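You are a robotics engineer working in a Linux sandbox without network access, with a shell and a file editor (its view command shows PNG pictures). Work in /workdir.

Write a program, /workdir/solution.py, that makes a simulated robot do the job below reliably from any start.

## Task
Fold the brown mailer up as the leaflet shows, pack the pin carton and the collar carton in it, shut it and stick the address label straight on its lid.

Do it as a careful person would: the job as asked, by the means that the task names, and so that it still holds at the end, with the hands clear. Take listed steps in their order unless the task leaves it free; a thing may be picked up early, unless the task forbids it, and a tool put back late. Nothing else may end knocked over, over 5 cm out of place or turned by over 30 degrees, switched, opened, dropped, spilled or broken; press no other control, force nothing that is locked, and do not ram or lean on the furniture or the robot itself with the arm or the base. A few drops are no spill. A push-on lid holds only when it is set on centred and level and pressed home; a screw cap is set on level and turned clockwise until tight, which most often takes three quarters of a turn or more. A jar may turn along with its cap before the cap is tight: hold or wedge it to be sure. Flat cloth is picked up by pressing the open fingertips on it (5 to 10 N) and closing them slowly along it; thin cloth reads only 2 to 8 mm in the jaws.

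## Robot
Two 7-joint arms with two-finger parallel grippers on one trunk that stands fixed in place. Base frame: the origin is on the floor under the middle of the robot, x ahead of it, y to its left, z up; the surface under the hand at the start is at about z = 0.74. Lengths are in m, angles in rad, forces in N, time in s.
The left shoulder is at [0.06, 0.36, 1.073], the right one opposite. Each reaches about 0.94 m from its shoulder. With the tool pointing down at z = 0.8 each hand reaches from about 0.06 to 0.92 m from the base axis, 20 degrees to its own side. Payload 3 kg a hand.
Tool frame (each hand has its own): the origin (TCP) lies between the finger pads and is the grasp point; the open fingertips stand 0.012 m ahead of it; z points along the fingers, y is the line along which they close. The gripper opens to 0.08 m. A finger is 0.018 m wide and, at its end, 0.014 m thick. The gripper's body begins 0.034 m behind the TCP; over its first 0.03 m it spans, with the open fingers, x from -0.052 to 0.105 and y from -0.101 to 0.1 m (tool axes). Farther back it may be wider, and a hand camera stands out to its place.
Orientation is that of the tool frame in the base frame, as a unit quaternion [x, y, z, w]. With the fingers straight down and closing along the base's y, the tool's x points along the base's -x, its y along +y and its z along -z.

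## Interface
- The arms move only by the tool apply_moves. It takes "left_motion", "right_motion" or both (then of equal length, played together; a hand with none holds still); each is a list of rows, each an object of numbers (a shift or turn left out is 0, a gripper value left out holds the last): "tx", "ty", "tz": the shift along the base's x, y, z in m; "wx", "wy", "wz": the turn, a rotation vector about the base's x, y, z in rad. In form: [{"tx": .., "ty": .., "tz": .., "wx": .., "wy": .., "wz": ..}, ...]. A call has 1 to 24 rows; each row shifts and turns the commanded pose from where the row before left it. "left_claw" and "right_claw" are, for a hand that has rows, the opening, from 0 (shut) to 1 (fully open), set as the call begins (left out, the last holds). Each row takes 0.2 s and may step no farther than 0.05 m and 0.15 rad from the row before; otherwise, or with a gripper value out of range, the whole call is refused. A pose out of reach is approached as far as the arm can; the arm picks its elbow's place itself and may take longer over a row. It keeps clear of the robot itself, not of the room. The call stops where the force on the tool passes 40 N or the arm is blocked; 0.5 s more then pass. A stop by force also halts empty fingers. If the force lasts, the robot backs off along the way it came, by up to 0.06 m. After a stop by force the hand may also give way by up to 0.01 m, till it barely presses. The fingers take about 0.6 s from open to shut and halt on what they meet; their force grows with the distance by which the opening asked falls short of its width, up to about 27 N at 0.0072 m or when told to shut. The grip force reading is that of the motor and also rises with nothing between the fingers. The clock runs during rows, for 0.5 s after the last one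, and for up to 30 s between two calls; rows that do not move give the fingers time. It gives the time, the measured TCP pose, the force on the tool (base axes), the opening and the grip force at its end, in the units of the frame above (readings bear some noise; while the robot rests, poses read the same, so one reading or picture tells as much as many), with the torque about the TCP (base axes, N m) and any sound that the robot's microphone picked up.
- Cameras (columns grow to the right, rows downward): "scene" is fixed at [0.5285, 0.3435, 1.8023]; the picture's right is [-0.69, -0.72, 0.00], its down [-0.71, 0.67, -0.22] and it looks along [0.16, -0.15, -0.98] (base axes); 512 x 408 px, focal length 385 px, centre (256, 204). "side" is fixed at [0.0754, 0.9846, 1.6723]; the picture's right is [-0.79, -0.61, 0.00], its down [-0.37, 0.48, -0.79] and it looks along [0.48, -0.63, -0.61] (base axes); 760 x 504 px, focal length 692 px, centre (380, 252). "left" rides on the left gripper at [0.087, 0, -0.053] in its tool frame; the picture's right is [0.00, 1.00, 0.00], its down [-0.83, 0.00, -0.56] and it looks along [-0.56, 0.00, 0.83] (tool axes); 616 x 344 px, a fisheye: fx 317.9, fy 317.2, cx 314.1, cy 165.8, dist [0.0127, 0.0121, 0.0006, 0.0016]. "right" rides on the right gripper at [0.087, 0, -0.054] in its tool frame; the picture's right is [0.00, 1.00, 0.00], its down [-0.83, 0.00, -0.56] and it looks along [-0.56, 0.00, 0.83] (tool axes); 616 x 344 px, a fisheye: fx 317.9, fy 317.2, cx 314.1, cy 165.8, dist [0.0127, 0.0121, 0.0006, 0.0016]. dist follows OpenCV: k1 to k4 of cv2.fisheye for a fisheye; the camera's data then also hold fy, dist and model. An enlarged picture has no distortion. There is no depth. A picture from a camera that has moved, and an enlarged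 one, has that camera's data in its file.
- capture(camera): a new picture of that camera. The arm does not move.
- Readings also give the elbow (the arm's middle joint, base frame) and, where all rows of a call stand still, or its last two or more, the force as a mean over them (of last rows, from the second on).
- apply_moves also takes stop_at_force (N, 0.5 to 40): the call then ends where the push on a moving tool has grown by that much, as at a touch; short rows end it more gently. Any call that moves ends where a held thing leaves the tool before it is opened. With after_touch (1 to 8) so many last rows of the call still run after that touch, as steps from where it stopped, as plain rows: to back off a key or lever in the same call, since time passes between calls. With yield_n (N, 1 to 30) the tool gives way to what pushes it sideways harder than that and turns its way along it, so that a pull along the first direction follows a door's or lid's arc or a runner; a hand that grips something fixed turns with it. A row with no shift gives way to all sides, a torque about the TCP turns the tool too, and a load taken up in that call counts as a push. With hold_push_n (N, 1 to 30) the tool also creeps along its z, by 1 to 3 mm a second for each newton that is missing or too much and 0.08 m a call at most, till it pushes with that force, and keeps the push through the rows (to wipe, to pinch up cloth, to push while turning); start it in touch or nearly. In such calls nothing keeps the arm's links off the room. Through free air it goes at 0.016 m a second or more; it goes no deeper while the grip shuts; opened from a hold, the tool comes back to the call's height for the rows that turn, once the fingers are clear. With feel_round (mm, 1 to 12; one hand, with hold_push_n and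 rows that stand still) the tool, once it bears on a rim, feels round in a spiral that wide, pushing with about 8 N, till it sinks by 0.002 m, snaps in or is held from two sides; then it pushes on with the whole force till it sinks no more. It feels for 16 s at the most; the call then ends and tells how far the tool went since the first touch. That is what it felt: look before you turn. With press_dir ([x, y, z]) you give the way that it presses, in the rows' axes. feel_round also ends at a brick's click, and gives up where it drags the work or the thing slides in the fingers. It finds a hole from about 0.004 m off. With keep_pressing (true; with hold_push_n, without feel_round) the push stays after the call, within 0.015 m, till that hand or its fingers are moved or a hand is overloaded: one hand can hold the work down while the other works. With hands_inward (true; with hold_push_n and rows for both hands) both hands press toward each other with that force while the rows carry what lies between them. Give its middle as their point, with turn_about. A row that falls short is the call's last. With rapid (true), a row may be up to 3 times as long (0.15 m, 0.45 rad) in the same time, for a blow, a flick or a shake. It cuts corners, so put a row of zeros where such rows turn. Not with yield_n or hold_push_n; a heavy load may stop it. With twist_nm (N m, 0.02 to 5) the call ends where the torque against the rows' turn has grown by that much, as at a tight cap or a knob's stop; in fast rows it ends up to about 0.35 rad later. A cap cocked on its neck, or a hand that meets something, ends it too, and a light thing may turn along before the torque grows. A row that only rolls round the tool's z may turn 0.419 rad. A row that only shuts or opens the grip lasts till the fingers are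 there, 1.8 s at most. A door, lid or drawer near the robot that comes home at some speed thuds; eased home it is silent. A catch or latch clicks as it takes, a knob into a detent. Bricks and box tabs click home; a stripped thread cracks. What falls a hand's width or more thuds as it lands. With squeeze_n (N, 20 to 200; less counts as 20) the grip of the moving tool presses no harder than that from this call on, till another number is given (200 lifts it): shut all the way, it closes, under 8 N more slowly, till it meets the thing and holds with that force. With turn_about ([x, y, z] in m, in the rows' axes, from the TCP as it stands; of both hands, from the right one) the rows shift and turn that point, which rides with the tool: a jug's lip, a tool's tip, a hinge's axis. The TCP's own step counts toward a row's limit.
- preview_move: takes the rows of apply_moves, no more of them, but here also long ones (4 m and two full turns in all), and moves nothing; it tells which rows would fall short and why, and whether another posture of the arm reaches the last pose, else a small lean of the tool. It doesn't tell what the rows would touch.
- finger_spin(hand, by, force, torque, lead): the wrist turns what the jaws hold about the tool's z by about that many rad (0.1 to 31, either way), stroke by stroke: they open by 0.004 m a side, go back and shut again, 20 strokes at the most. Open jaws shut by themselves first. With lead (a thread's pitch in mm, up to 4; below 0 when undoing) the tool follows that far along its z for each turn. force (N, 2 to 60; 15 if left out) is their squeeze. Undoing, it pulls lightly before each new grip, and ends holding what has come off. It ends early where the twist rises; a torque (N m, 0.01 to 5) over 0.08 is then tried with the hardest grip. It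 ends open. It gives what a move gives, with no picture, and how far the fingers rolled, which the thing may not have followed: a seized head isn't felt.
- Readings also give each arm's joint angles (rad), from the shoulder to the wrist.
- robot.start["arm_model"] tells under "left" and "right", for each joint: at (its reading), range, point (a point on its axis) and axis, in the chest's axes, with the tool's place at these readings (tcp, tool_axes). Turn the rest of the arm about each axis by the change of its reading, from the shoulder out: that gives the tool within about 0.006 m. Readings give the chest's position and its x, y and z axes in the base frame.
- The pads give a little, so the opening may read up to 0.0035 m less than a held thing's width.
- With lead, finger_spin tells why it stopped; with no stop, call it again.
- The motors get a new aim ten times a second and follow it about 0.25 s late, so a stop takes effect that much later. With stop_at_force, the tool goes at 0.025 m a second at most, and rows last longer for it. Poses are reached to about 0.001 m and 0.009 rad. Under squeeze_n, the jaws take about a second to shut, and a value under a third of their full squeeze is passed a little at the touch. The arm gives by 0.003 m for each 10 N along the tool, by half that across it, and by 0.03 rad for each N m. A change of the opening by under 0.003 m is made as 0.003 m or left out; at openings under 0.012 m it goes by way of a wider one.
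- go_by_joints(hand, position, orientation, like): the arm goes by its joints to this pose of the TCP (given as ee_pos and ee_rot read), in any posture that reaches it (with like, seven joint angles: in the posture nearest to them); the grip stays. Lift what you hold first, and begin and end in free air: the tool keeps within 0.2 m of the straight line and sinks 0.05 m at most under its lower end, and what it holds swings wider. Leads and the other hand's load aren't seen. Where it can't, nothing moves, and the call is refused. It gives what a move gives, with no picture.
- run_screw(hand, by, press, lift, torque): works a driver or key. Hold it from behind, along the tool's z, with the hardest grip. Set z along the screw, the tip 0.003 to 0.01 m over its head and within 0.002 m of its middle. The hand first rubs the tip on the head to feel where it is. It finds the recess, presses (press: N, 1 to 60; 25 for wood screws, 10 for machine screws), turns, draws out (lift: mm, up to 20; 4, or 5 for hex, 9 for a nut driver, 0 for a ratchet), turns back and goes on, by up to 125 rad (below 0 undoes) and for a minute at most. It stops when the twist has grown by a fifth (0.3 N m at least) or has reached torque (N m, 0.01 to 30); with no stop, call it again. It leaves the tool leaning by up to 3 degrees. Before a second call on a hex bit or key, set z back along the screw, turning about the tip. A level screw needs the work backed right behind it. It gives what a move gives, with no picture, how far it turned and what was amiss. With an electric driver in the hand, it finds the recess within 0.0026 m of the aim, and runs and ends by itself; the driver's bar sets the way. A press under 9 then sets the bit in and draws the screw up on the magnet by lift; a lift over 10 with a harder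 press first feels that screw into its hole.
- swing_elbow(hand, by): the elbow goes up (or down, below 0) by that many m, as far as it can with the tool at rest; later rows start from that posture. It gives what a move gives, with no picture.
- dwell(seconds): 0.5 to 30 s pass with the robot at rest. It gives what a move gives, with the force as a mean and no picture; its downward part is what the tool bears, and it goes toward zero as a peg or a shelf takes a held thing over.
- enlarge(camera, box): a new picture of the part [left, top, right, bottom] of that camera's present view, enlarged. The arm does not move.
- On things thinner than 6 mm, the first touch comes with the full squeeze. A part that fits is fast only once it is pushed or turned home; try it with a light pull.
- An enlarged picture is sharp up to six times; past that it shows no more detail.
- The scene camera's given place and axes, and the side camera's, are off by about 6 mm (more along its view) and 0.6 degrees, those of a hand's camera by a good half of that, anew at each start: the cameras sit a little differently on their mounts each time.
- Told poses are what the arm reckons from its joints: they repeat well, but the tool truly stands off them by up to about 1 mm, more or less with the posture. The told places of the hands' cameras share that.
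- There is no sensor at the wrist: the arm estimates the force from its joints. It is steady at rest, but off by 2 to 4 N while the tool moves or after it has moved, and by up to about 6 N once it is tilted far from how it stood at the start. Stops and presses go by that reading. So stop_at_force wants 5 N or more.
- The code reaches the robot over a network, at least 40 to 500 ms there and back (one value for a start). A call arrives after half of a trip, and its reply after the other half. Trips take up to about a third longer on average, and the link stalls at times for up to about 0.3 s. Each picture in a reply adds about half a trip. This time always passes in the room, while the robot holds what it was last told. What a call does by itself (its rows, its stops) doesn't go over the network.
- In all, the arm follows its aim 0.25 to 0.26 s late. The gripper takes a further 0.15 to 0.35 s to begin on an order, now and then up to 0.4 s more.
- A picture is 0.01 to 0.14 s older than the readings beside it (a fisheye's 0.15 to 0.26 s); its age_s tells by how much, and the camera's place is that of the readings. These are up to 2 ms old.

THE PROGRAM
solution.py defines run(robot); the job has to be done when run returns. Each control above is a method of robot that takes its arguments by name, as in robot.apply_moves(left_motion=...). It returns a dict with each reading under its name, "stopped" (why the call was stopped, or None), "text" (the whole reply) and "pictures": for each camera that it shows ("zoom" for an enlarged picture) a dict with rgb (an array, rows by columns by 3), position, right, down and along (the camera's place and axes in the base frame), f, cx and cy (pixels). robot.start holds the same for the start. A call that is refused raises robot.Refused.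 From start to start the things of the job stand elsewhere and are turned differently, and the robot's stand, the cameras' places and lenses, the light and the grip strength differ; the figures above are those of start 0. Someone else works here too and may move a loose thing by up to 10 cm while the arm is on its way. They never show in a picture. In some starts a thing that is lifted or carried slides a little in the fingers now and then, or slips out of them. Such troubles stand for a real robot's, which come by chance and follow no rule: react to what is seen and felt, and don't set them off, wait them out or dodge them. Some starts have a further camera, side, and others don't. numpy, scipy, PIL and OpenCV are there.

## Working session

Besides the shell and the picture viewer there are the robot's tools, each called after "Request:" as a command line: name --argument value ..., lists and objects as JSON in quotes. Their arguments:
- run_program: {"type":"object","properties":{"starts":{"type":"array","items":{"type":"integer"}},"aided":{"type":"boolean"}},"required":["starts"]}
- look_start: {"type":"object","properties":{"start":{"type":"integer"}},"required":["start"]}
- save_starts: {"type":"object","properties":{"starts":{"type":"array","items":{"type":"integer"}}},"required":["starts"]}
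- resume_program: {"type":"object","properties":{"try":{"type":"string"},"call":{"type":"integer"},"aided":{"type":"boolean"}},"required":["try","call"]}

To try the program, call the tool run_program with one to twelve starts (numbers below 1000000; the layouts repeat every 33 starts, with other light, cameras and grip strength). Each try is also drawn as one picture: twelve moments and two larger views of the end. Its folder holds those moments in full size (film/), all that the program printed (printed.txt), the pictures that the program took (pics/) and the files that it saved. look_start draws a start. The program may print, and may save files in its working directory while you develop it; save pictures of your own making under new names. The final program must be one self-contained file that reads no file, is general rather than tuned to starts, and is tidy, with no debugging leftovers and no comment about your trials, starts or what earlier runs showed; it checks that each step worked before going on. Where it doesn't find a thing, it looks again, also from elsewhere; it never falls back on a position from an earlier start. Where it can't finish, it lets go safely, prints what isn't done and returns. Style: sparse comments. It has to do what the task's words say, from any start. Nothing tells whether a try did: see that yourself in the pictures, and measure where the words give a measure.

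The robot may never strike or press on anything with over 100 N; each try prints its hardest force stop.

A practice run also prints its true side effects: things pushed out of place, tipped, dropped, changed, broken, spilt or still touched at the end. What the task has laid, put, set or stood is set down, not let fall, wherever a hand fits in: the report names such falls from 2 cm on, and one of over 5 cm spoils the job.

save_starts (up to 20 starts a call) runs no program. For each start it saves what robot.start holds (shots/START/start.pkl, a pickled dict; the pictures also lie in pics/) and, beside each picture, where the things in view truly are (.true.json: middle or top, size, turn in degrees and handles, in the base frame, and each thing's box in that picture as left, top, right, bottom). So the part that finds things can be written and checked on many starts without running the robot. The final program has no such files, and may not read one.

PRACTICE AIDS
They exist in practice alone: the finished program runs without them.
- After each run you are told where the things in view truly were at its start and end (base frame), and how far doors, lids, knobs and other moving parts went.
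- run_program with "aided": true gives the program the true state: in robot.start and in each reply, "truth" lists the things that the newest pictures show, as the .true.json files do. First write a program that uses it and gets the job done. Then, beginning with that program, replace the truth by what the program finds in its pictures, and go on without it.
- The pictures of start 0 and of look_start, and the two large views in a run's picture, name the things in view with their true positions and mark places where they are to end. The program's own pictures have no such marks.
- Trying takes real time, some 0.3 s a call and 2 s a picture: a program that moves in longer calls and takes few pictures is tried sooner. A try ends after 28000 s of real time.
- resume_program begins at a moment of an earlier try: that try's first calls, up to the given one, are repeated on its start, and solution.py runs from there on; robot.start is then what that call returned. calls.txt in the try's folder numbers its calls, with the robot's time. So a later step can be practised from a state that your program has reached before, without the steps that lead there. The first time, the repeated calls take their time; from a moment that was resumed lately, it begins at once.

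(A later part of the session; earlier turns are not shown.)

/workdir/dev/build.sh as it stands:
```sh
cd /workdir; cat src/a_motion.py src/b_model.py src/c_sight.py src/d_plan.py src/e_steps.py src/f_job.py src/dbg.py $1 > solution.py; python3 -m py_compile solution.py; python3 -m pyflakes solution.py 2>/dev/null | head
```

Request:
run_program --starts '[8,1,17,30,9,22]' --aided true

```text
start 8: the program ran to its end; ended at 358 s after 176 calls; force stops 1, the hardest at 40 N; side effects: none; picture: runs/050_start8/film.png
truly, at the start (base frame, m): brown mailer middle [0.588, 0.051, 0.741], turned -1.0 degrees; pin carton middle [0.532, 0.484, 0.75], turned -138.0 degrees; brown mailer inside top [0.588, 0.055, 0.743], turned -1.0 degrees; collar carton middle [0.434, 0.456, 0.749], turned 104.0 degrees; address label middle [0.576, -0.245, 0.815], turned -90.0 degrees; brown mailer left front ear middle [0.479, -0.029, 0.741], turned to -0.0 degrees (shut 90.0, open 0.0); brown mailer tuck flap middle [0.592, 0.293, 0.741], turned to -0.0 degrees (shut 90.0, open 0.0); brown mailer front wall middle [0.587, -0.031, 0.741], turned to 0.0 degrees (shut 90.0, open 0.0); brown mailer left outer wall middle [0.468, 0.053, 0.741], turned to -0.0 degrees (shut 90.0, open 0.0); brown mailer left wall top middle [0.433, 0.054, 0.741], turned to -0.0 degrees (shut 90.0, open 0.0); brown mailer left lid wing middle [0.49, 0.217, 0.741], turned to 0.0 degrees (shut 90.0, open 0.0); brown mailer lid middle [0.59, 0.216, 0.741], turned to -0.0 degrees (shut 90.0, open 0.0); brown mailer left inner wall middle [0.399, 0.054, 0.741], turned to -0.0 degrees (shut 90.0, open 0.0); brown mailer right front ear middle [0.694, -0.032, 0.741], turned to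 -0.0 degrees (shut 90.0, open 0.0); brown mailer left back ear middle [0.482, 0.134, 0.741], turned to 0.0 degrees (shut 90.0, open 0.0); label feeder middle [0.621, -0.245, 0.777], turned -90.0 degrees
truly, at the end (base frame, m): brown mailer middle [0.532, 0.116, 0.742], turned 0.0 degrees; pin carton middle [0.486, 0.586, 0.75], turned 0.0 degrees; brown mailer inside top [0.532, 0.12, 0.743], turned 0.0 degrees; collar carton middle [0.62, 0.585, 0.749], turned 180.0 degrees; address label middle [0.576, -0.245, 0.815], turned -90.0 degrees; brown mailer tuck flap middle [0.53, 0.358, 0.742], turned to 0.0 degrees (shut 90.0, open 0.0); brown mailer left front ear middle [0.425, 0.047, 0.767], turned to -0.1 degrees (shut 90.0, open 0.0); label feeder middle [0.621, -0.245, 0.777], turned -90.0 degrees; brown mailer left lid wing middle [0.431, 0.28, 0.742], turned to 0.3 degrees (shut 90.0, open 0.0); brown mailer front wall middle [0.533, 0.047, 0.767], turned to 56.4 degrees (shut 90.0, open 0.0); brown mailer lid middle [0.531, 0.281, 0.742], turned to 0.0 degrees (shut 90.0, open 0.0); brown mailer left back ear middle [0.424, 0.197, 0.742], turned to 0.1 degrees (shut 90.0, open 0.0); brown mailer right lid wing middle [0.631, 0.281, 0.742], turned to 0.1 degrees (shut 90.0, open 0.0); brown mailer left outer wall middle [0.412, 0.115, 0.742], turned to 0.0 degrees (shut 90.0, open 0.0); brown mailer back wall middle [0.531, 0.199, 0.741], turned to 0.0 degrees (shut 90.0, open 0.0); brown mailer right front ear middle [0.64, 0.049, 0.767], turned to 0.0 degrees (shut 90.0, open 0.0)
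truly, parts that move: brown mailer left front ear turns from 90 (shut) to 0 (open) degrees: -0 at the start, -0.1 to -0 on the way, -0.1 at the end; brown mailer tuck flap turns from 90 (shut) to 0 (open) degrees: -0 at the start, -0 to -0 on the way, 0 at the end; brown mailer front wall turns from 90 (shut) to 0 (open) degrees: 0 at the start, 0 to 72.7 on the way, 56.4 at the end; brown mailer left outer wall turns from 90 (shut) to 0 (open) degrees: -0 at the start, -0 to 0.3 on the way, 0 at the end; brown mailer left wall top turns from 90 (shut) to 0 (open) degrees: -0 at the start, -0 to 0.2 on the way, 0.2 at the end; brown mailer left lid wing turns from 90 (shut) to 0 (open) degrees: 0 at the start, 0 to 0.3 on the way, 0.3 at the end; brown mailer lid turns from 90 (shut) to 0 (open) degrees: -0 at the start, -0 to -0 on the way, 0 at the end; brown mailer left inner wall turns from 90 (shut) to 0 (open) degrees: -0 at the start, -0 to -0 on the way, -0 at the end

start 1: the program ran to its end; ended at 490 s after 276 calls; force stops 2, the hardest at 40 N; side effects: none; picture: runs/050_start1/film.png
truly, at the start (base frame, m): brown mailer middle [0.5, -0.035, 0.741], turned 119.0 degrees; pin carton middle [0.412, 0.279, 0.75], turned -164.0 degrees; brown mailer inside top [0.497, -0.037, 0.743], turned 119.0 degrees; collar carton middle [0.696, 0.303, 0.749], turned -18.0 degrees; address label middle [0.436, -0.372, 0.815], turned -86.0 degrees; brown mailer left wall top middle [0.575, -0.171, 0.741], turned to -0.0 degrees (shut 90.0, open 0.0); brown mailer left inner wall middle [0.592, -0.2, 0.741], turned to -0.0 degrees (shut 90.0, open 0.0); brown mailer left outer wall middle [0.558, -0.14, 0.741], turned to -0.0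 degrees (shut 90.0, open 0.0); brown mailer left back ear middle [0.481, -0.169, 0.741], turned to 0.0 degrees (shut 90.0, open 0.0); brown mailer left front ear middle [0.624, -0.09, 0.741], turned to -0.0 degrees (shut 90.0, open 0.0); label feeder middle [0.481, -0.369, 0.777], turned -86.0 degrees; brown mailer left lid wing middle [0.405, -0.202, 0.741], turned to 0.0 degrees (shut 90.0, open 0.0); brown mailer back wall middle [0.428, -0.075, 0.741], turned to -0.0 degrees (shut 90.0, open 0.0); brown mailer front wall middle [0.573, 0.005, 0.741], turned to 0.0 degrees (shut 90.0, open 0.0); brown mailer right front ear middle [0.52, 0.099, 0.741], turned to -0.0 degrees (shut 90.0, open 0.0); brown mailer lid middle [0.356, -0.115, 0.741], turned to -0.0 degrees (shut 90.0, open 0.0)
truly, at the end (base frame, m): brown mailer middle [0.477, 0.056, 0.742], turned -1.0 degrees; pin carton middle [0.616, 0.565, 0.75], turned 180.0 degrees; brown mailer inside top [0.477, 0.06, 0.743], turned -1.0 degrees; collar carton middle [0.483, 0.564, 0.749], turned 0.0 degrees; address label middle [0.436, -0.372, 0.815], turned -86.0 degrees; label feeder middle [0.481, -0.369, 0.777], turned -86.0 degrees; brown mailer tuck flap middle [0.48, 0.297, 0.749], turned to 15.7 degrees (shut 90.0, open 0.0); brown mailer left lid wing middle [0.379, 0.221, 0.742], turned to 0.0 degrees (shut 90.0, open 0.0); brown mailer left front ear middle [0.37, -0.004, 0.771], turned to -20.7 degrees (shut 90.0, open 0.0); brown mailer lid middle [0.479, 0.22, 0.742], turned to 0.0 degrees (shut 90.0, open 0.0); brown mailer front wall middle [0.476, 0.003, 0.773], turned to 87.6 degrees (shut 90.0, open 0.0); brown mailer left back ear middle [0.37, 0.139, 0.742], turned to 0.1 degrees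 (shut 90.0, open 0.0); brown mailer right front ear middle [0.582, -0.007, 0.771], turned to -20.7 degrees (shut 90.0, open 0.0); brown mailer right lid wing middle [0.579, 0.218, 0.742], turned to 0.0 degrees (shut 90.0, open 0.0); brown mailer back wall middle [0.478, 0.139, 0.742], turned to -0.0 degrees (shut 90.0, open 0.0); brown mailer left outer wall middle [0.357, 0.057, 0.742], turned to -0.0 degrees (shut 90.0, open 0.0)
truly, parts that move: brown mailer left wall top turns from 90 (shut) to 0 (open) degrees: -0 at the start, -0 to 0.4 on the way, -0 at the end; brown mailer left inner wall turns from 90 (shut) to 0 (open) degrees: -0 at the start, -0 to 0.4 on the way, 0.4 at the end; brown mailer left outer wall turns from 90 (shut) to 0 (open) degrees: -0 at the start, -0.1 to 0.2 on the way, -0 at the end; brown mailer left back ear turns from 90 (shut) to 0 (open) degrees: 0 at the start, 0 to 0.1 on the way, 0.1 at the end; brown mailer left front ear turns from 90 (shut) to 0 (open) degrees: -0 at the start, -46 to 0.5 on the way, -20.7 at the end; brown mailer left lid wing turns from 90 (shut) to 0 (open) degrees: 0 at the start, 0 to 0 on the way, 0 at the end; brown mailer back wall turns from 90 (shut) to 0 (open) degrees: -0 at the start, -0 to 0.3 on the way, -0 at the end; brown mailer front wall turns from 90 (shut) to 0 (open) degrees: 0 at the start, 0 to 151.6 on the way, 87.6 at the end

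start 17: the program ran to its end; ended at 267 s after 159 calls; force stops 1, the hardest at 40 N; side effects: none; picture: runs/050_start17/film.png
truly, at the start (base frame, m): brown mailer middle [0.762, 0.017, 0.741], turned 79.0 degrees; pin carton middle [0.678, 0.36, 0.75], turned 104.0 degrees; brown mailer inside top [0.758, 0.017, 0.743], turned 79.0 degrees; collar carton middle [0.625, 0.223, 0.749], turned 50.0 degrees; address label middle [0.761, -0.335, 0.815], turned -83.0 degrees; brown mailer left inner wall middle [0.726, -0.169, 0.741], turned to -0.0 degrees (shut 90.0, open 0.0); brown mailer left wall top middle [0.732, -0.135, 0.741], turned to -0.0 degrees (shut 90.0, open 0.0); brown mailer left back ear middle [0.661, -0.073, 0.741], turned to 0.0 degrees (shut 90.0, open 0.0); brown mailer left outer wall middle [0.739, -0.101, 0.741], turned to -0.0 degrees (shut 90.0, open 0.0); brown mailer left lid wing middle [0.581, -0.05, 0.741], turned to 0.0 degrees (shut 90.0, open 0.0); label feeder middle [0.806, -0.329, 0.777], turned -83.0 degrees; brown mailer right lid wing middle [0.619, 0.146, 0.741], turned to 0.0 degrees (shut 90.0, open 0.0); brown mailer left front ear middle [0.821, -0.104, 0.741], turned to -0.0 degrees (shut 90.0, open 0.0); brown mailer right back ear middle [0.702, 0.138, 0.741], turned to 0.0 degrees (shut 90.0, open 0.0); brown mailer back wall middle [0.68, 0.033, 0.741], turned to -0.0 degrees (shut 90.0, open 0.0); brown mailer lid middle [0.6, 0.048, 0.741], turned to -0.0 degrees (shut 90.0, open 0.0)
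truly, at the end (base frame, m): brown mailer middle [0.672, 0.066, 0.742], turned 4.0 degrees; pin carton middle [0.579, 0.566, 0.75], turned 180.0 degrees; brown mailer inside top [0.672, 0.07, 0.743], turned 4.0 degrees; collar carton middle [0.714, 0.567, 0.749], turned 180.0 degrees; address label middle [0.761, -0.335, 0.815], turned -83.0 degrees; brown mailer tuck flap middle [0.655, 0.307, 0.742], turned to 0.1 degrees (shut 90.0, open 0.0); brown mailer left front ear middle [0.57, -0.022, 0.749], turned to 0.2 degrees (shut 90.0, open 0.0); brown mailer left lid wing middle [0.561, 0.223, 0.742], turned to 0.0 degrees (shut 90.0, open 0.0); brown mailer lid middle [0.661, 0.23, 0.742], turned to -0.0 degrees (shut 90.0, open 0.0); brown mailer front wall middle [0.678, -0.016, 0.749], turned to 13.4 degrees (shut 90.0, open 0.0); label feeder middle [0.806, -0.329, 0.777], turned -83.0 degrees; brown mailer right lid wing middle [0.76, 0.237, 0.742], turned to 0.3 degrees (shut 90.0, open 0.0); brown mailer left back ear middle [0.559, 0.14, 0.742], turned to 0.1 degrees (shut 90.0, open 0.0); brown mailer left outer wall middle [0.552, 0.057, 0.742], turned to 0.6 degrees (shut 90.0, open 0.0); brown mailer left wall top middle [0.518, 0.055, 0.742], turned to 0.2 degrees (shut 90.0, open 0.0); brown mailer left inner wall middle [0.484, 0.053, 0.743], turned to -0.0 degrees (shut 90.0, open 0.0)
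truly, parts that move: brown mailer left inner wall turns from 90 (shut) to 0 (open) degrees: -0 at the start, -0 to -0 on the way, -0 at the end; brown mailer left wall top turns from 90 (shut) to 0 (open) degrees: -0 at the start, -0 to 0.2 on the way, 0.2 at the end; brown mailer left back ear turns from 90 (shut) to 0 (open) degrees: 0 at the start, 0 to 0.1 on the way, 0.1 at the end; brown mailer left outer wall turns from 90 (shut) to 0 (open) degrees: -0 at the start, -0 to 0.8 on the way, 0.6 at the end; brown mailer left lid wing turns from 90 (shut) to 0 (open) degrees: 0 at the start, 0 to 0 on the way, 0 at the end; brown mailer right lid wing turns from 90 (shut) to 0 (open) degrees: 0 at the start, 0 to 0.6 on the way, 0.3 at the end; brown mailer left front ear turns from 90 (shut) to 0 (open) degrees: -0 at the start, -0 to 0.2 on the way, 0.2 at the end; brown mailer right back ear turns from 90 (shut) to 0 (open) degrees: 0 at the start, 0 to 0.1 on the way, 0.1 at the end

start 30: the program ran to its end; ended at 1292 s after 639 calls; force stops 0; side effects: pk label is still touched; picture: runs/050_start30/film.png
truly, at the start (base frame, m): brown mailer middle [0.639, 0.178, 0.741], turned 124.0 degrees; pin carton middle [0.568, 0.478, 0.75], turned -89.0 degrees; brown mailer inside top [0.636, 0.176, 0.743], turned 124.0 degrees; collar carton middle [0.938, 0.34, 0.749], turned -26.0 degrees; address label middle [0.644, -0.135, 0.815], turned -74.0 degrees; brown mailer left lid wing middle [0.56, 0.003, 0.741], turned to 0.0 degrees (shut 90.0, open 0.0); label feeder middle [0.688, -0.122, 0.777], turned -74.0 degrees; brown mailer left back ear middle [0.632, 0.043, 0.741], turned to 0.0 degrees (shut 90.0, open 0.0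); brown mailer lid middle [0.503, 0.085, 0.741], turned to -0.0 degrees (shut 90.0, open 0.0); brown mailer tuck flap middle [0.439, 0.042, 0.741], turned to -0.0 degrees (shut 90.0, open 0.0); brown mailer back wall middle [0.571, 0.131, 0.741], turned to -0.0 degrees (shut 90.0, open 0.0); brown mailer left wall top middle [0.727, 0.05, 0.741], turned to -0.0 degrees (shut 90.0, open 0.0); brown mailer left outer wall middle [0.707, 0.079, 0.741], turned to -0.0 degrees (shut 90.0, open 0.0); brown mailer left inner wall middle [0.746, 0.022, 0.741], turned to -0.0 degrees (shut 90.0, open 0.0); brown mailer right inner wall middle [0.533, 0.334, 0.741], turned to -0.0 degrees (shut 90.0, open 0.0); brown mailer right wall top middle [0.552, 0.306, 0.741], turned to -0.0 degrees (shut 90.0, open 0.0)
truly, at the end (base frame, m): brown mailer middle [0.526, 0.232, 0.741], turned -89.0 degrees; brown mailer inside top [0.53, 0.232, 0.743], turned -89.0 degrees; collar carton middle [0.529, 0.205, 0.752], turned 1.0 degrees; address label middle [0.61, -0.143, 1.038], turned -74.0 degrees; brown mailer left wall top middle [0.524, 0.317, 0.804], turned to 92.6 degrees (shut 90.0, open 0.0); label feeder middle [0.687, -0.122, 0.777], turned -74.0 degrees; brown mailer left back ear middle [0.552, 0.318, 0.771], turned to 89.5 degrees (shut 90.0, open 0.0); brown mailer left lid wing middle [0.526, 0.308, 0.779], turned to 93.4 degrees (shut 90.0, open 0.0); brown mailer left outer wall middle [0.524, 0.321, 0.773], turned to 89.6 degrees (shut 90.0, open 0.0); brown mailer left inner wall middle [0.524, 0.314, 0.774], turned to 86.8 degrees (shut 90.0, open 0.0); brown mailer left front ear middle [0.495, 0.317, 0.772], turned to 89.4 degrees (shut 90.0, open 0.0);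 brown mailer lid middle [0.526, 0.232, 0.802], turned to 91.5 degrees (shut 90.0, open 0.0); brown mailer back wall middle [0.577, 0.233, 0.773], turned to 91.1 degrees (shut 90.0, open 0.0); brown mailer tuck flap middle [0.477, 0.231, 0.772], turned to 88.1 degrees (shut 90.0, open 0.0); brown mailer front wall middle [0.474, 0.231, 0.773], turned to 89.2 degrees (shut 90.0, open 0.0); brown mailer right wall top middle [0.528, 0.147, 0.805], turned to 89.0 degrees (shut 90.0, open 0.0)
truly, parts that move: brown mailer left lid wing turns from 90 (shut) to 0 (open) degrees: 0 at the start, 0 to 159.9 on the way, 93.4 at the end; brown mailer left back ear turns from 90 (shut) to 0 (open) degrees: 0 at the start, -24.3 to 148.1 on the way, 89.5 at the end; brown mailer lid turns from 90 (shut) to 0 (open) degrees: -0 at the start, -4 to 91.5 on the way, 91.5 at the end; brown mailer tuck flap turns from 90 (shut) to 0 (open) degrees: -0 at the start, -0 to 115.1 on the way, 88.1 at the end; brown mailer back wall turns from 90 (shut) to 0 (open) degrees: -0 at the start, -0 to 146.9 on the way, 91.1 at the end; brown mailer left wall top turns from 90 (shut) to 0 (open) degrees: -0 at the start, -0.5 to 97.9 on the way, 92.6 at the end; brown mailer left outer wall turns from 90 (shut) to 0 (open) degrees: -0 at the start, -1.7 to 90.4 on the way, 89.6 at the end; brown mailer left inner wall turns from 90 (shut) to 0 (open) degrees: -0 at the start, -0 to 109.3 on the way, 86.8 at the end

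start 9: the program ran to its end; ended at 1543 s after 617 calls; force stops 1, the hardest at 40 N; side effects: pk label is still touched; picture: runs/050_start9/film.png
truly, at the start (base frame, m): brown mailer middle [0.63, 0.128, 0.741], turned 94.0 degrees; pin carton middle [0.581, 0.402, 0.75], turned -166.0 degrees; brown mailer inside top [0.626, 0.128, 0.743], turned 94.0 degrees; collar carton middle [0.743, 0.406, 0.749], turned 87.0 degrees; address label middle [0.568, -0.244, 0.815], turned -79.0 degrees; brown mailer right inner wall middle [0.616, 0.317, 0.741], turned to -0.0 degrees (shut 90.0, open 0.0); label feeder middle [0.612, -0.236, 0.777], turned -79.0 degrees; brown mailer right wall top middle [0.619, 0.283, 0.741], turned to -0.0 degrees (shut 90.0, open 0.0); brown mailer right back ear middle [0.541, 0.23, 0.741], turned to 0.0 degrees (shut 90.0, open 0.0); brown mailer right lid wing middle [0.459, 0.216, 0.741], turned to 0.0 degrees (shut 90.0, open 0.0); brown mailer right outer wall middle [0.621, 0.248, 0.741], turned to -0.0 degrees (shut 90.0, open 0.0); brown mailer left inner wall middle [0.644, -0.06, 0.741], turned to -0.0 degrees (shut 90.0, open 0.0); brown mailer left wall top middle [0.642, -0.026, 0.741], turned to -0.0 degrees (shut 90.0, open 0.0); brown mailer left outer wall middle [0.639, 0.009, 0.741], turned to -0.0 degrees (shut 90.0, open 0.0); brown mailer left front ear middle [0.719, 0.027, 0.741], turned to -0.0 degrees (shut 90.0, open 0.0); brown mailer right front ear middle [0.704, 0.242, 0.741], turned to -0.0 degrees (shut 90.0, open 0.0)
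truly, at the end (base frame, m): brown mailer middle [0.53, 0.138, 0.741], turned -87.0 degrees; pin carton middle [0.528, 0.166, 0.753], turned -179.0 degrees; brown mailer inside top [0.534, 0.138, 0.743], turned -87.0 degrees; address label middle [0.533, -0.251, 1.038], turned -79.0 degrees; brown mailer left wall top middle [0.526, 0.223, 0.804], turned to 91.0 degrees (shut 90.0, open 0.0); label feeder middle [0.612, -0.236, 0.777], turned -79.0 degrees; brown mailer left back ear middle [0.554, 0.224, 0.771], turned to 89.5 degrees (shut 90.0, open 0.0); brown mailer left lid wing middle [0.528, 0.213, 0.779], turned to 93.4 degrees (shut 90.0, open 0.0); brown mailer left outer wall middle [0.526, 0.226, 0.773], turned to 89.6 degrees (shut 90.0, open 0.0); brown mailer left inner wall middle [0.526, 0.219, 0.774], turned to 88.4 degrees (shut 90.0, open 0.0); brown mailer left front ear middle [0.497, 0.221, 0.772], turned to 89.4 degrees (shut 90.0, open 0.0); brown mailer lid middle [0.53, 0.138, 0.802], turned to 91.5 degrees (shut 90.0, open 0.0); brown mailer back wall middle [0.581, 0.14, 0.773], turned to 91.2 degrees (shut 90.0, open 0.0); brown mailer tuck flap middle [0.481, 0.135, 0.772], turned to 88.1 degrees (shut 90.0, open 0.0); brown mailer front wall middle [0.478, 0.135, 0.773], turned to 89.2 degrees (shut 90.0, open 0.0); brown mailer right wall top middle [0.533, 0.052, 0.804], turned to 91.4 degrees (shut 90.0, open 0.0)
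truly, parts that move: brown mailer right inner wall turns from 90 (shut) to 0 (open) degrees: -0 at the start, -0 to 109.3 on the way, 87.9 at the end; brown mailer right wall top turns from 90 (shut) to 0 (open) degrees: -0 at the start, -0.1 to 98.5 on the way, 91.4 at the end; brown mailer right back ear turns from 90 (shut) to 0 (open) degrees: 0 at the start, -25.5 to 149.4 on the way, 89.5 at the end; brown mailer right lid wing turns from 90 (shut) to 0 (open) degrees: 0 at the start, 0 to 160.4 on the way, 89.4 at the end; brown mailer right outer wall turns from 90 (shut) to 0 (open) degrees: -0 at the start, -0.1 to 90.4 on the way, 89.6 at the end; brown mailer left inner wall turns from 90 (shut) to 0 (open) degrees: -0 at the start, -0 to 108.9 on the way, 88.4 at the end; brown mailer left wall top turns from 90 (shut) to 0 (open) degrees: -0 at the start, -0.2 to 98.2 on the way, 91 at the end; brown mailer left outer wall turns from 90 (shut) to 0 (open) degrees: -0 at the start, -1.4 to 90.4 on the way, 89.6 at the end

start 22: the program ran to its end; ended at 393 s after 210 calls; force stops 1, the hardest at 40 N; side effects: none; picture: runs/050_start22/film.png
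truly, at the start (base frame, m): brown mailer middle [0.638, 0.187, 0.741], turned -35.0 degrees; pin carton middle [0.531, 0.405, 0.75], turned -151.0 degrees; brown mailer inside top [0.64, 0.19, 0.743], turned -35.0 degrees; collar carton middle [0.796, 0.471, 0.749], turned -180.0 degrees; address label middle [0.608, -0.156, 0.815], turned -75.0 degrees; brown mailer left inner wall middle [0.484, 0.296, 0.741], turned to -0.0 degrees (shut 90.0, open 0.0); brown mailer left wall top middle [0.512, 0.276, 0.741], turned to -0.0 degrees (shut 90.0, open 0.0); brown mailer left back ear middle [0.597, 0.315, 0.741], turned to 0.0 degrees (shut 90.0, open 0.0); brown mailer left outer wall middle [0.54, 0.256, 0.741], turned to -0.0 degrees (shut 90.0, open 0.0); brown mailer left lid wing middle [0.651, 0.379, 0.741], turned to 0.0 degrees (shut 90.0, open 0.0); brown mailer left front ear middle [0.503, 0.182, 0.741], turned to -0.0 degrees (shut 90.0, open 0.0); brown mailer back wall middle [0.686, 0.255, 0.741], turned to -0.0 degrees (shut 90.0, open 0.0); brown mailer lid middle [0.733, 0.321, 0.741], turned to -0.0 degrees (shut 90.0, open 0.0); brown mailer tuck flap middle [0.778, 0.384, 0.741], turned to -0.0 degrees (shut 90.0, open 0.0); brown mailer front wall middle [0.59, 0.119, 0.741], turned to 0.0 degrees (shut 90.0, open 0.0); label feeder middle [0.652, -0.144, 0.777], turned -75.0 degrees
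truly, at the end (base frame, m): brown mailer middle [0.569, 0.187, 0.742], turned 1.0 degrees; pin carton middle [0.608, 0.686, 0.75], turned -180.0 degrees; brown mailer inside top [0.569, 0.191, 0.743], turned 1.0 degrees; collar carton middle [0.473, 0.685, 0.749], turned 180.0 degrees; address label middle [0.608, -0.156, 0.815], turned -75.0 degrees; brown mailer tuck flap middle [0.565, 0.429, 0.742], turned to 0.0 degrees (shut 90.0, open 0.0); label feeder middle [0.652, -0.144, 0.777], turned -75.0 degrees; brown mailer left front ear middle [0.463, 0.122, 0.769], turned to -0.0 degrees (shut 90.0, open 0.0); brown mailer left lid wing middle [0.467, 0.35, 0.742], turned to 0.0 degrees (shut 90.0, open 0.0); brown mailer front wall middle [0.57, 0.123, 0.77], turned to 66.3 degrees (shut 90.0, open 0.0); brown mailer lid middle [0.567, 0.352, 0.742], turned to 0.0 degrees (shut 90.0, open 0.0); brown mailer left back ear middle [0.461, 0.267, 0.742], turned to 0.1 degrees (shut 90.0, open 0.0); brown mailer right lid wing middle [0.667, 0.353, 0.742], turned to 0.0 degrees (shut 90.0, open 0.0); brown mailer left outer wall middle [0.449, 0.185, 0.742], turned to 0.1 degrees (shut 90.0, open 0.0); brown mailer back wall middle [0.568, 0.271, 0.741], turned to 0.0 degrees (shut 90.0, open 0.0); brown mailer left wall top middle [0.415, 0.185, 0.742], turned to 0.0 degrees (shut 90.0, open 0.0)
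truly, parts that move: brown mailer left inner wall turns from 90 (shut) to 0 (open) degrees: -0 at the start, -0 to -0 on the way, 0 at the end; brown mailer left wall top turns from 90 (shut) to 0 (open) degrees: -0 at the start, -0 to 0.1 on the way, 0 at the end; brown mailer left back ear turns from 90 (shut) to 0 (open) degrees: 0 at the start, 0 to 0.1 on the way, 0.1 at the end; brown mailer left outer wall turns from 90 (shut) to 0 (open) degrees: -0 at the start, -0 to 0.5 on the way, 0.1 at the end; brown mailer left lid wing turns from 90 (shut) to 0 (open) degrees: 0 at the start, 0 to 0 on the way, 0 at the end; brown mailer left front ear turns from 90 (shut) to 0 (open) degrees: -0 at the start, -0 to -0 on the way, -0 at the end; brown mailer back wall turns from 90 (shut) to 0 (open) degrees: -0 at the start, -0 to 0.2 on the way, 0 at the end; brown mailer lid turns from 90 (shut) to 0 (open) degrees: -0 at the start, -0 to -0 on the way, 0 at the end
```

```bash
cd /workdir; for s in 8 1 17 22; do echo == $s; grep -v '^[ .]*$' runs/050_start$s/printed.txt | grep -v 'end ' | cut -c1-200 | tail -n +3 | head -24; done
```

```text
== 8
[93]   look t=179 at [530.  78.   0.] err [-1.  -0.1  0.3] misfit [40] 
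[108]   edge 0.8 [ -1 -11   4] [-6  2 25] | [ -3 -15   6] [-5  3 24]
[111]   STOPPED ['overfold'] stopped in row 16 (left hand): the force on the tool passed its limit at 40 N (the readings are from after the
[111] raise the front wall: the right hand was stopped
[115] raise the front wall
[123]   look t=247 at [531. 116.   0.] err [-0.9 -0.1  0.5] misfit [892, 6723] fw=56
[127]    unmoved [2703.    0.]
[127] raise the back wall: the mailer has moved
[129] raise the back wall
[136]   look t=273 at [531. 116.   0.] err [-0.8 -0.1  0.5] misfit [45113, 900] fw=56
[140]    unmoved [2687.    0.]
[140] raise the back wall: the mailer has moved
[142] raise the back wall
[149]   look t=300 at [531. 116.   0.] err [-0.9 -0.2  0.5] misfit [45124, 894] fw=56
[153]    unmoved [2689.    0.]
[153] raise the back wall: the mailer has moved
[155] raise the back wall
[162]   look t=326 at [531. 116.   0.] err [-0.9 -0.2  0.5] misfit [44891, 917] fw=56
[166]    unmoved [2750.    0.]
[166] raise the back wall: the mailer has moved
[168] raise the back wall
[175]   look t=352 at [531. 116.   0.] err [-0.9 -0.2  0.4] misfit [45205, 895] fw=56
Stopped: couldn't raise the back wall. Not done: fold the mailer up, pack the cartons, shut the mailer, stick the label on.
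[176] fw=56
== 1
[101]   look t=168 at [492. -40.  65.] err [ 0.3 -0.3  0.2] misfit [4] 
[108]   STOPPED ['touch_down'] stopped in row 6 (left hand): the force on the tool passed its limit at 40 N (the readings are from after the 
[125]   look t=210 at [479. -23.  62.] err [ 0.4  0.3 -0.2] misfit [12] 
[151]   look t=265 at [463.  -2.  -1.] err [0.8 0.  0.4] misfit [46] 
[176]   look t=308 at [477.  57.  -0.] err [ 1.2 -0.3 -0.1] misfit [42] 
[191]   edge -0.1 [ -1 -14   3] [-1  0 25] | [ -3 -16   9] [-1  1 24]
[199] raise the front wall
[207]   look t=369 at [478.  58.  -0.] err [ 0.8 -0.1 -0. ] misfit [12, 9173] fw=88 lfe=-21 rfe=-21
[222]   edge 0.9 [ 2 12  0] [ 0 -5 30] | [ 2 10  3] [-1 -5 30]
[224]   STOPPED ['lift_edge'] stopped in row 4 (left hand): the force on the tool passed its limit at 40 N (the readings are from after the 
[224] raise the back wall: the left hand was stopped
[228] raise the back wall
[236]   look t=424 at [478.  55.  -1.] err [ 0.6 -0.7  0.2] misfit [40063, 335] fw=88 lfe=-21 rfe=-21 tf=16
[240]    unmoved [  0. 993.]
[240] raise the back wall: the mailer has moved
[242] raise the back wall
[249]   look t=444 at [478.  55.  -1.] err [ 0.5 -0.8  0.2] misfit [40268, 347] fw=88 lfe=-21 rfe=-21 tf=16
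[253]    unmoved [   0. 1020.]
[253] raise the back wall: the mailer has moved
[255] raise the back wall
[262]   look t=464 at [478.  55.  -1.] err [ 0.6 -0.7  0.2] misfit [40211, 344] fw=88 lfe=-21 rfe=-21 tf=16
[266]    unmoved [  0. 995.]
[266] raise the back wall: the mailer has moved
[268] raise the back wall
== 17
[91]   look t=158 at [672.  65.   4.] err [1.5 0.2 0. ] misfit [40] 
[106]   edge 0.8 [ -4 -12   3] [-6  3 24] | [  0 -12   1] [-6  4 24]
[107]   STOPPED ['lift_edge'] stopped in row 2 (left hand): the force on the tool passed its limit at 40 N (the readings are from after the 
[107] raise the front wall: the right hand was stopped
[111] raise the front wall
[119]   look t=204 at [673.  66.   4.] err [ 1.4 -0.4  0.3] misfit [7016, 561] fw=13
[123]    unmoved [  11. 1609.]
[123] raise the front wall: the mailer has moved
[125] raise the front wall
[132]   look t=222 at [673.  65.   4.] err [ 1.4 -0.6  0.3] misfit [7152, 543] fw=13
[136]    unmoved [  11. 1702.]
[136] raise the front wall: the mailer has moved
[138] raise the front wall
[145]   look t=242 at [673.  65.   4.] err [ 1.4 -0.6  0.3] misfit [7119, 552] fw=13
[149]    unmoved [  11. 1741.]
[149] raise the front wall: the mailer has moved
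[151] raise the front wall
[158]   look t=262 at [673.  65.   4.] err [ 1.4 -0.5  0.3] misfit [7047, 570] fw=13
Stopped: couldn't raise the front wall. Not done: fold the mailer up, pack the cartons, shut the mailer, stick the label on.
[159] fw=13
== 22
[102]   look t=185 at [566. 180.  -9.] err [ 0.3 -0.7  0.1] misfit [50] 
[127]   look t=232 at [568. 178.   1.] err [ 0.4 -0.7 -0.2] misfit [44] 
[142]   edge 0.5 [ -3 -12   2] [-2  2 24] | [ -1 -12   4] [-2  4 24]
[145]   STOPPED ['overfold'] stopped in row 19 (left hand): the force on the tool passed its limit at 40 N (the readings are from after the
[145] raise the front wall: the right hand was stopped
[149] raise the front wall
[157]   look t=295 at [569. 186.   1.] err [ 0.4 -0.6  0.2] misfit [379, 8715] fw=66
[161]    unmoved [1145.    0.]
[161] raise the back wall: the mailer has moved
[163] raise the back wall
[170]   look t=318 at [569. 187.   1.] err [ 0.4 -0.4  0.2] misfit [39489, 399] fw=66
[174]    unmoved [1180.    0.]
[174] raise the back wall: the mailer has moved
[176] raise the back wall
[183]   look t=340 at [569. 187.   1.] err [ 0.4 -0.4  0.2] misfit [39472, 399] fw=66
[187]    unmoved [1214.    0.]
[187] raise the back wall: the mailer has moved
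[189] raise the back wall
[196]   look t=363 at [569. 186.   1.] err [ 0.5 -0.5  0.2] misfit [39477, 387] fw=66
[200]    unmoved [1177.    0.]
[200] raise the back wall: the mailer has moved
[202] raise the back wall
[209]   look t=386 at [569. 187.   1.] err [ 0.5 -0.4  0.2] misfit [39511, 401] fw=66
Stopped: couldn't raise the back wall. Not done: fold the mailer up, pack the cartons, shut the mailer, stick the label on.
```

```bash
cd /workdir; ls runs/050_start{8,17,22,1}/film; grep -h STOPPED runs/050_start{8,17,22,1}/printed.txt; sed -n 100,114p runs/050_start8/calls.txt; sed -n 108,114p runs/047_start8/calls.txt;  diff runs/049_start17/solution.py runs/050_start17/solution.py | head -80
```

```text
runs/050_start1/film:
00_0s.png
01_21s.png
02_43s.png
03_73s.png
04_104s.png
05_147s.png
06_175s.png
07_233s.png
08_295s.png
09_377s.png
10_445s.png
11_490s.png

runs/050_start17/film:
00_0s.png
01_8s.png
02_35s.png
03_38s.png
04_62s.png
05_79s.png
06_94s.png
07_119s.png
08_154s.png
09_181s.png
10_230s.png
11_267s.png

runs/050_start22/film:
00_0s.png
01_9s.png
02_40s.png
03_57s.png
04_76s.png
05_99s.png
06_130s.png
07_162s.png
08_204s.png
09_245s.png
10_349s.png
11_393s.png

runs/050_start8/film:
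00_0s.png
01_8s.png
02_34s.png
03_51s.png
04_77s.png
05_90s.png
06_116s.png
07_143s.png
08_174s.png
09_256s.png
10_318s.png
11_358s.png
[111]   STOPPED ['overfold'] stopped in row 16 (left hand): the force on the tool passed its limit at 40 N (the readings are from after the
[107]   STOPPED ['lift_edge'] stopped in row 2 (left hand): the force on the tool passed its limit at 40 N (the readings are from after the 
[145]   STOPPED ['overfold'] stopped in row 19 (left hand): the force on the tool passed its limit at 40 N (the readings are from after the
[108]   STOPPED ['touch_down'] stopped in row 6 (left hand): the force on the tool passed its limit at 40 N (the readings are from after the 
[224]   STOPPED ['lift_edge'] stopped in row 4 (left hand): the force on the tool passed its limit at 40 N (the readings are from after the 
100 193.7 s enlarge
101 194.2 s capture
102 197.2 s apply_moves
103 199.8 s go_by_joints
104 201.9 s apply_moves
105 204.0 s apply_moves
106 206.2 s apply_moves
107 208.7 s apply_moves
108 213.8 s apply_moves
109 216.6 s apply_moves
110 219.5 s apply_moves
111 223.6 s apply_moves
112 225.7 s apply_moves
113 227.9 s apply_moves
114 230.2 s apply_moves
108 211.8 s apply_moves
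109 214.6 s apply_moves
110 217.5 s apply_moves
111 222.2 s apply_moves
112 224.7 s apply_moves
113 229.6 s dwell
114 233.9 s apply_moves
529c529,530
<         values = least_squares(errors, values, loss="cauchy", f_scale=reach / 4, x_scale=spread, max_nfev=12).x
---
>         values = least_squares(errors, values, bounds=(guess - 3.5 * spread, guess + 3.5 * spread), loss="cauchy",
>                                f_scale=reach / 4, x_scale=spread, max_nfev=12).x
576c577
<     spread = [50, 50, 20] + [1 if name[0] in ("outer", "top") else 4 for name in names]
---
>     spread = [50, 50, 20] + [1 if name[0] in ("outer", "top") else 3 for name in names]
859a861
>     dbg_force(arms, hand)
860a863
>     dbg_force(arms, hand, f"edge {level:.1f}")
1369,1370c1372,1374
<     def look(self, *others):
<         """Measures the mailer, which has the folds that it had or one of these other sets."""
---
>     def look(self, *others, back=110):
>         """Measures the mailer, which has one of these sets of folds, most likely the first, or those that it had."""
>         states = (*others, self.folds)
1372,1374c1376,1378
<             views = self.watch(self.box.point([0, 30, 30]))
<             results = [(*measure_mailer(views, folds, self.box), folds) for folds in (*others, self.folds)]
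<             box, seen_folds, misfit, folds = min(results, key=lambda result: result[2])
---
>             views = self.watch(self.box.point([0, 30, 30]), back)
>             results = [(*measure_mailer(views, folds, self.box), folds) for folds in states]
>             box, seen_folds, misfit, folds = min(results, key=lambda r: r[2] + 60 * (r[3] != states[0]))
1476,1477c1480,1481
<     def fold(self, what, change, step, *how, halfway=()):
<         before = self.folds
---
>     def fold(self, what, change, step, *how, halfway=(), back=110):
>         states = [{**self.folds, **folds} for folds in (change, *halfway)]
1485,1487c1489,1490
<             self.look(*({**before, **folds} for folds in (change, *halfway)))
<             if all(abs(self.seen_folds.get(name, 0) - angle) < 12 + abs(angle) / 8 for name, angle in change.items()):
<                 self.folds = {**before, **change}
---
>             self.look(*states, back=back)
>             if self.folds == states[0]:
1494c1497
<         self.fold("raise the back wall", {"back": 85, "tuck": 17, **both("back ear", -10)}, fold_back)
---
>         self.fold("raise the back wall", {"back": 81, "tuck": 18, **both("back ear", -10)}, fold_back)
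1498c1501
<             self.fold("turn the ears in", {**front, **back, "back": 80}, fold_ears, s, halfway=(front, back))
---
>             self.fold("turn the ears in", {**front, **back, "back": 76}, fold_ears, s, halfway=(front, back), back=0)
1603c1606
<             if r.get('stopped') and 'stop_at_force' not in kw: note(f'  STOPPED {who} ' + r['stopped'][:110])
---
>             if r.get('stopped') and ('stop_at_force' not in kw or '40 N' in r['stopped']): note(f'  STOPPED {who} ' + r['stopped'][:110])
1656a1660,1663
> FORCES = []
> def dbg_force(A, hand, tag=None):
>     FORCES.append(' '.join(str(A.force(h).round().astype(int)) for h in (hand, OTHER[hand])))
>     if tag: note(f'  {tag} ' + ' | '.join(FORCES)); FORCES.clear()
```

```bash
cd /workdir; python3 dev/mkres.py 050_start8 110 '
box = job.box
def pose_at(out, z, lean):
    return box.pose([0, -out, z], hand_rot(-90, lean), TIP_AHEAD)
def behind(a):
    lean = np.interp(a, [30, 60, 90, 150], [30, 45, 50, 35])
    return pose_at(HALF_Y + 50 * cos(a) + 1.5 * sin(a), 1.5 + 50 * sin(a) - 1.5 * cos(a), lean)
joints(A)
job.eyes.view("scene"); rep(A, box, "start")
print(box.local(A.at("left", TIP_BEHIND)), box.local(A.at("right", TIP_AHEAD)))
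for a in range(40, 141, 10):
    ok = A.move({"right": behind(a)}, speed=40)
    zoom(A, "side" if "side" in robot.start["pictures"] and 0 else "scene", box.point([0, 0, 20]), 200, f"z{a}"); rep(A, box, f"a={a} {ok} L {box.local(A.at(HANDS[0], TIP_BEHIND))}")
    if not ok: print(A.last["text"]); break
'; bash dev/build.sh dev/x.py
```

```text
(no output)
```

Request:
resume_program --try "050_start8" --call 110 --aided true

```text
start 8: the program ran to its end; ended at 245 s after 26 calls; force stops 0; side effects: pk box is still touched; pk box front is still touched; picture: runs/051_start8/film.png
truly, at the start (base frame, m): brown mailer middle [0.588, 0.051, 0.741], turned -1.0 degrees; pin carton middle [0.532, 0.484, 0.75], turned -138.0 degrees; brown mailer inside top [0.588, 0.055, 0.743], turned -1.0 degrees; collar carton middle [0.434, 0.456, 0.749], turned 104.0 degrees; address label middle [0.576, -0.245, 0.815], turned -90.0 degrees; brown mailer left front ear middle [0.479, -0.029, 0.741], turned to -0.0 degrees (shut 90.0, open 0.0); brown mailer tuck flap middle [0.592, 0.293, 0.741], turned to -0.0 degrees (shut 90.0, open 0.0); brown mailer front wall middle [0.587, -0.031, 0.741], turned to 0.0 degrees (shut 90.0, open 0.0); brown mailer left outer wall middle [0.468, 0.053, 0.741], turned to -0.0 degrees (shut 90.0, open 0.0); brown mailer left wall top middle [0.433, 0.054, 0.741], turned to -0.0 degrees (shut 90.0, open 0.0); brown mailer left lid wing middle [0.49, 0.217, 0.741], turned to 0.0 degrees (shut 90.0, open 0.0); brown mailer lid middle [0.59, 0.216, 0.741], turned to -0.0 degrees (shut 90.0, open 0.0); brown mailer left inner wall middle [0.399, 0.054, 0.741], turned to -0.0 degrees (shut 90.0, open 0.0);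 brown mailer right front ear middle [0.694, -0.032, 0.741], turned to -0.0 degrees (shut 90.0, open 0.0); brown mailer left back ear middle [0.482, 0.134, 0.741], turned to 0.0 degrees (shut 90.0, open 0.0); label feeder middle [0.621, -0.245, 0.777], turned -90.0 degrees
truly, at the end (base frame, m): brown mailer middle [0.531, 0.079, 0.741], turned 0.0 degrees; pin carton middle [0.486, 0.586, 0.75], turned 0.0 degrees; brown mailer inside top [0.531, 0.083, 0.743], turned 0.0 degrees; collar carton middle [0.62, 0.585, 0.749], turned 180.0 degrees; address label middle [0.576, -0.245, 0.815], turned -90.0 degrees; brown mailer front wall middle [0.532, 0.051, 0.762], turned to 139.1 degrees (shut 90.0, open 0.0); brown mailer back wall middle [0.531, 0.162, 0.742], turned to 0.3 degrees (shut 90.0, open 0.0); brown mailer left front ear middle [0.424, 0.047, 0.764], turned to -8.5 degrees (shut 90.0, open 0.0); brown mailer right front ear middle [0.639, 0.048, 0.764], turned to -8.5 degrees (shut 90.0, open 0.0); brown mailer left back ear middle [0.424, 0.16, 0.742], turned to 0.1 degrees (shut 90.0, open 0.0); brown mailer right back ear middle [0.639, 0.161, 0.742], turned to 0.1 degrees (shut 90.0, open 0.0); brown mailer lid middle [0.531, 0.243, 0.742], turned to -0.1 degrees (shut 90.0, open 0.0); brown mailer left outer wall middle [0.411, 0.078, 0.742], turned to 0.2 degrees (shut 90.0, open 0.0); brown mailer right outer wall middle [0.652, 0.08, 0.742], turned to 0.1 degrees (shut 90.0, open 0.0); brown mailer left lid wing middle [0.431, 0.243, 0.742], turned to 0.0 degrees (shut 90.0, open 0.0); brown mailer right lid wing middle [0.631, 0.244, 0.742], turned to 0.0 degrees (shut 90.0, open 0.0)
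truly, parts that move: brown mailer left front ear turns from 90 (shut) to 0 (open) degrees: -0 at the start, -8.5 to -0 on the way, -8.5 at the end; brown mailer tuck flap turns from 90 (shut) to 0 (open) degrees: -0 at the start, -0 to -0 on the way, 0 at the end; brown mailer front wall turns from 90 (shut) to 0 (open) degrees: 0 at the start, 0 to 139.1 on the way, 139.1 at the end; brown mailer left outer wall turns from 90 (shut) to 0 (open) degrees: -0 at the start, -0 to 1.7 on the way, 0.2 at the end; brown mailer left wall top turns from 90 (shut) to 0 (open) degrees: -0 at the start, -0 to 0.2 on the way, 0.2 at the end; brown mailer left lid wing turns from 90 (shut) to 0 (open) degrees: 0 at the start, 0 to 0 on the way, 0 at the end; brown mailer lid turns from 90 (shut) to 0 (open) degrees: -0 at the start, -0.1 to -0 on the way, -0.1 at the end; brown mailer left inner wall turns from 90 (shut) to 0 (open) degrees: -0 at the start, -0 to -0 on the way, -0 at the end
```

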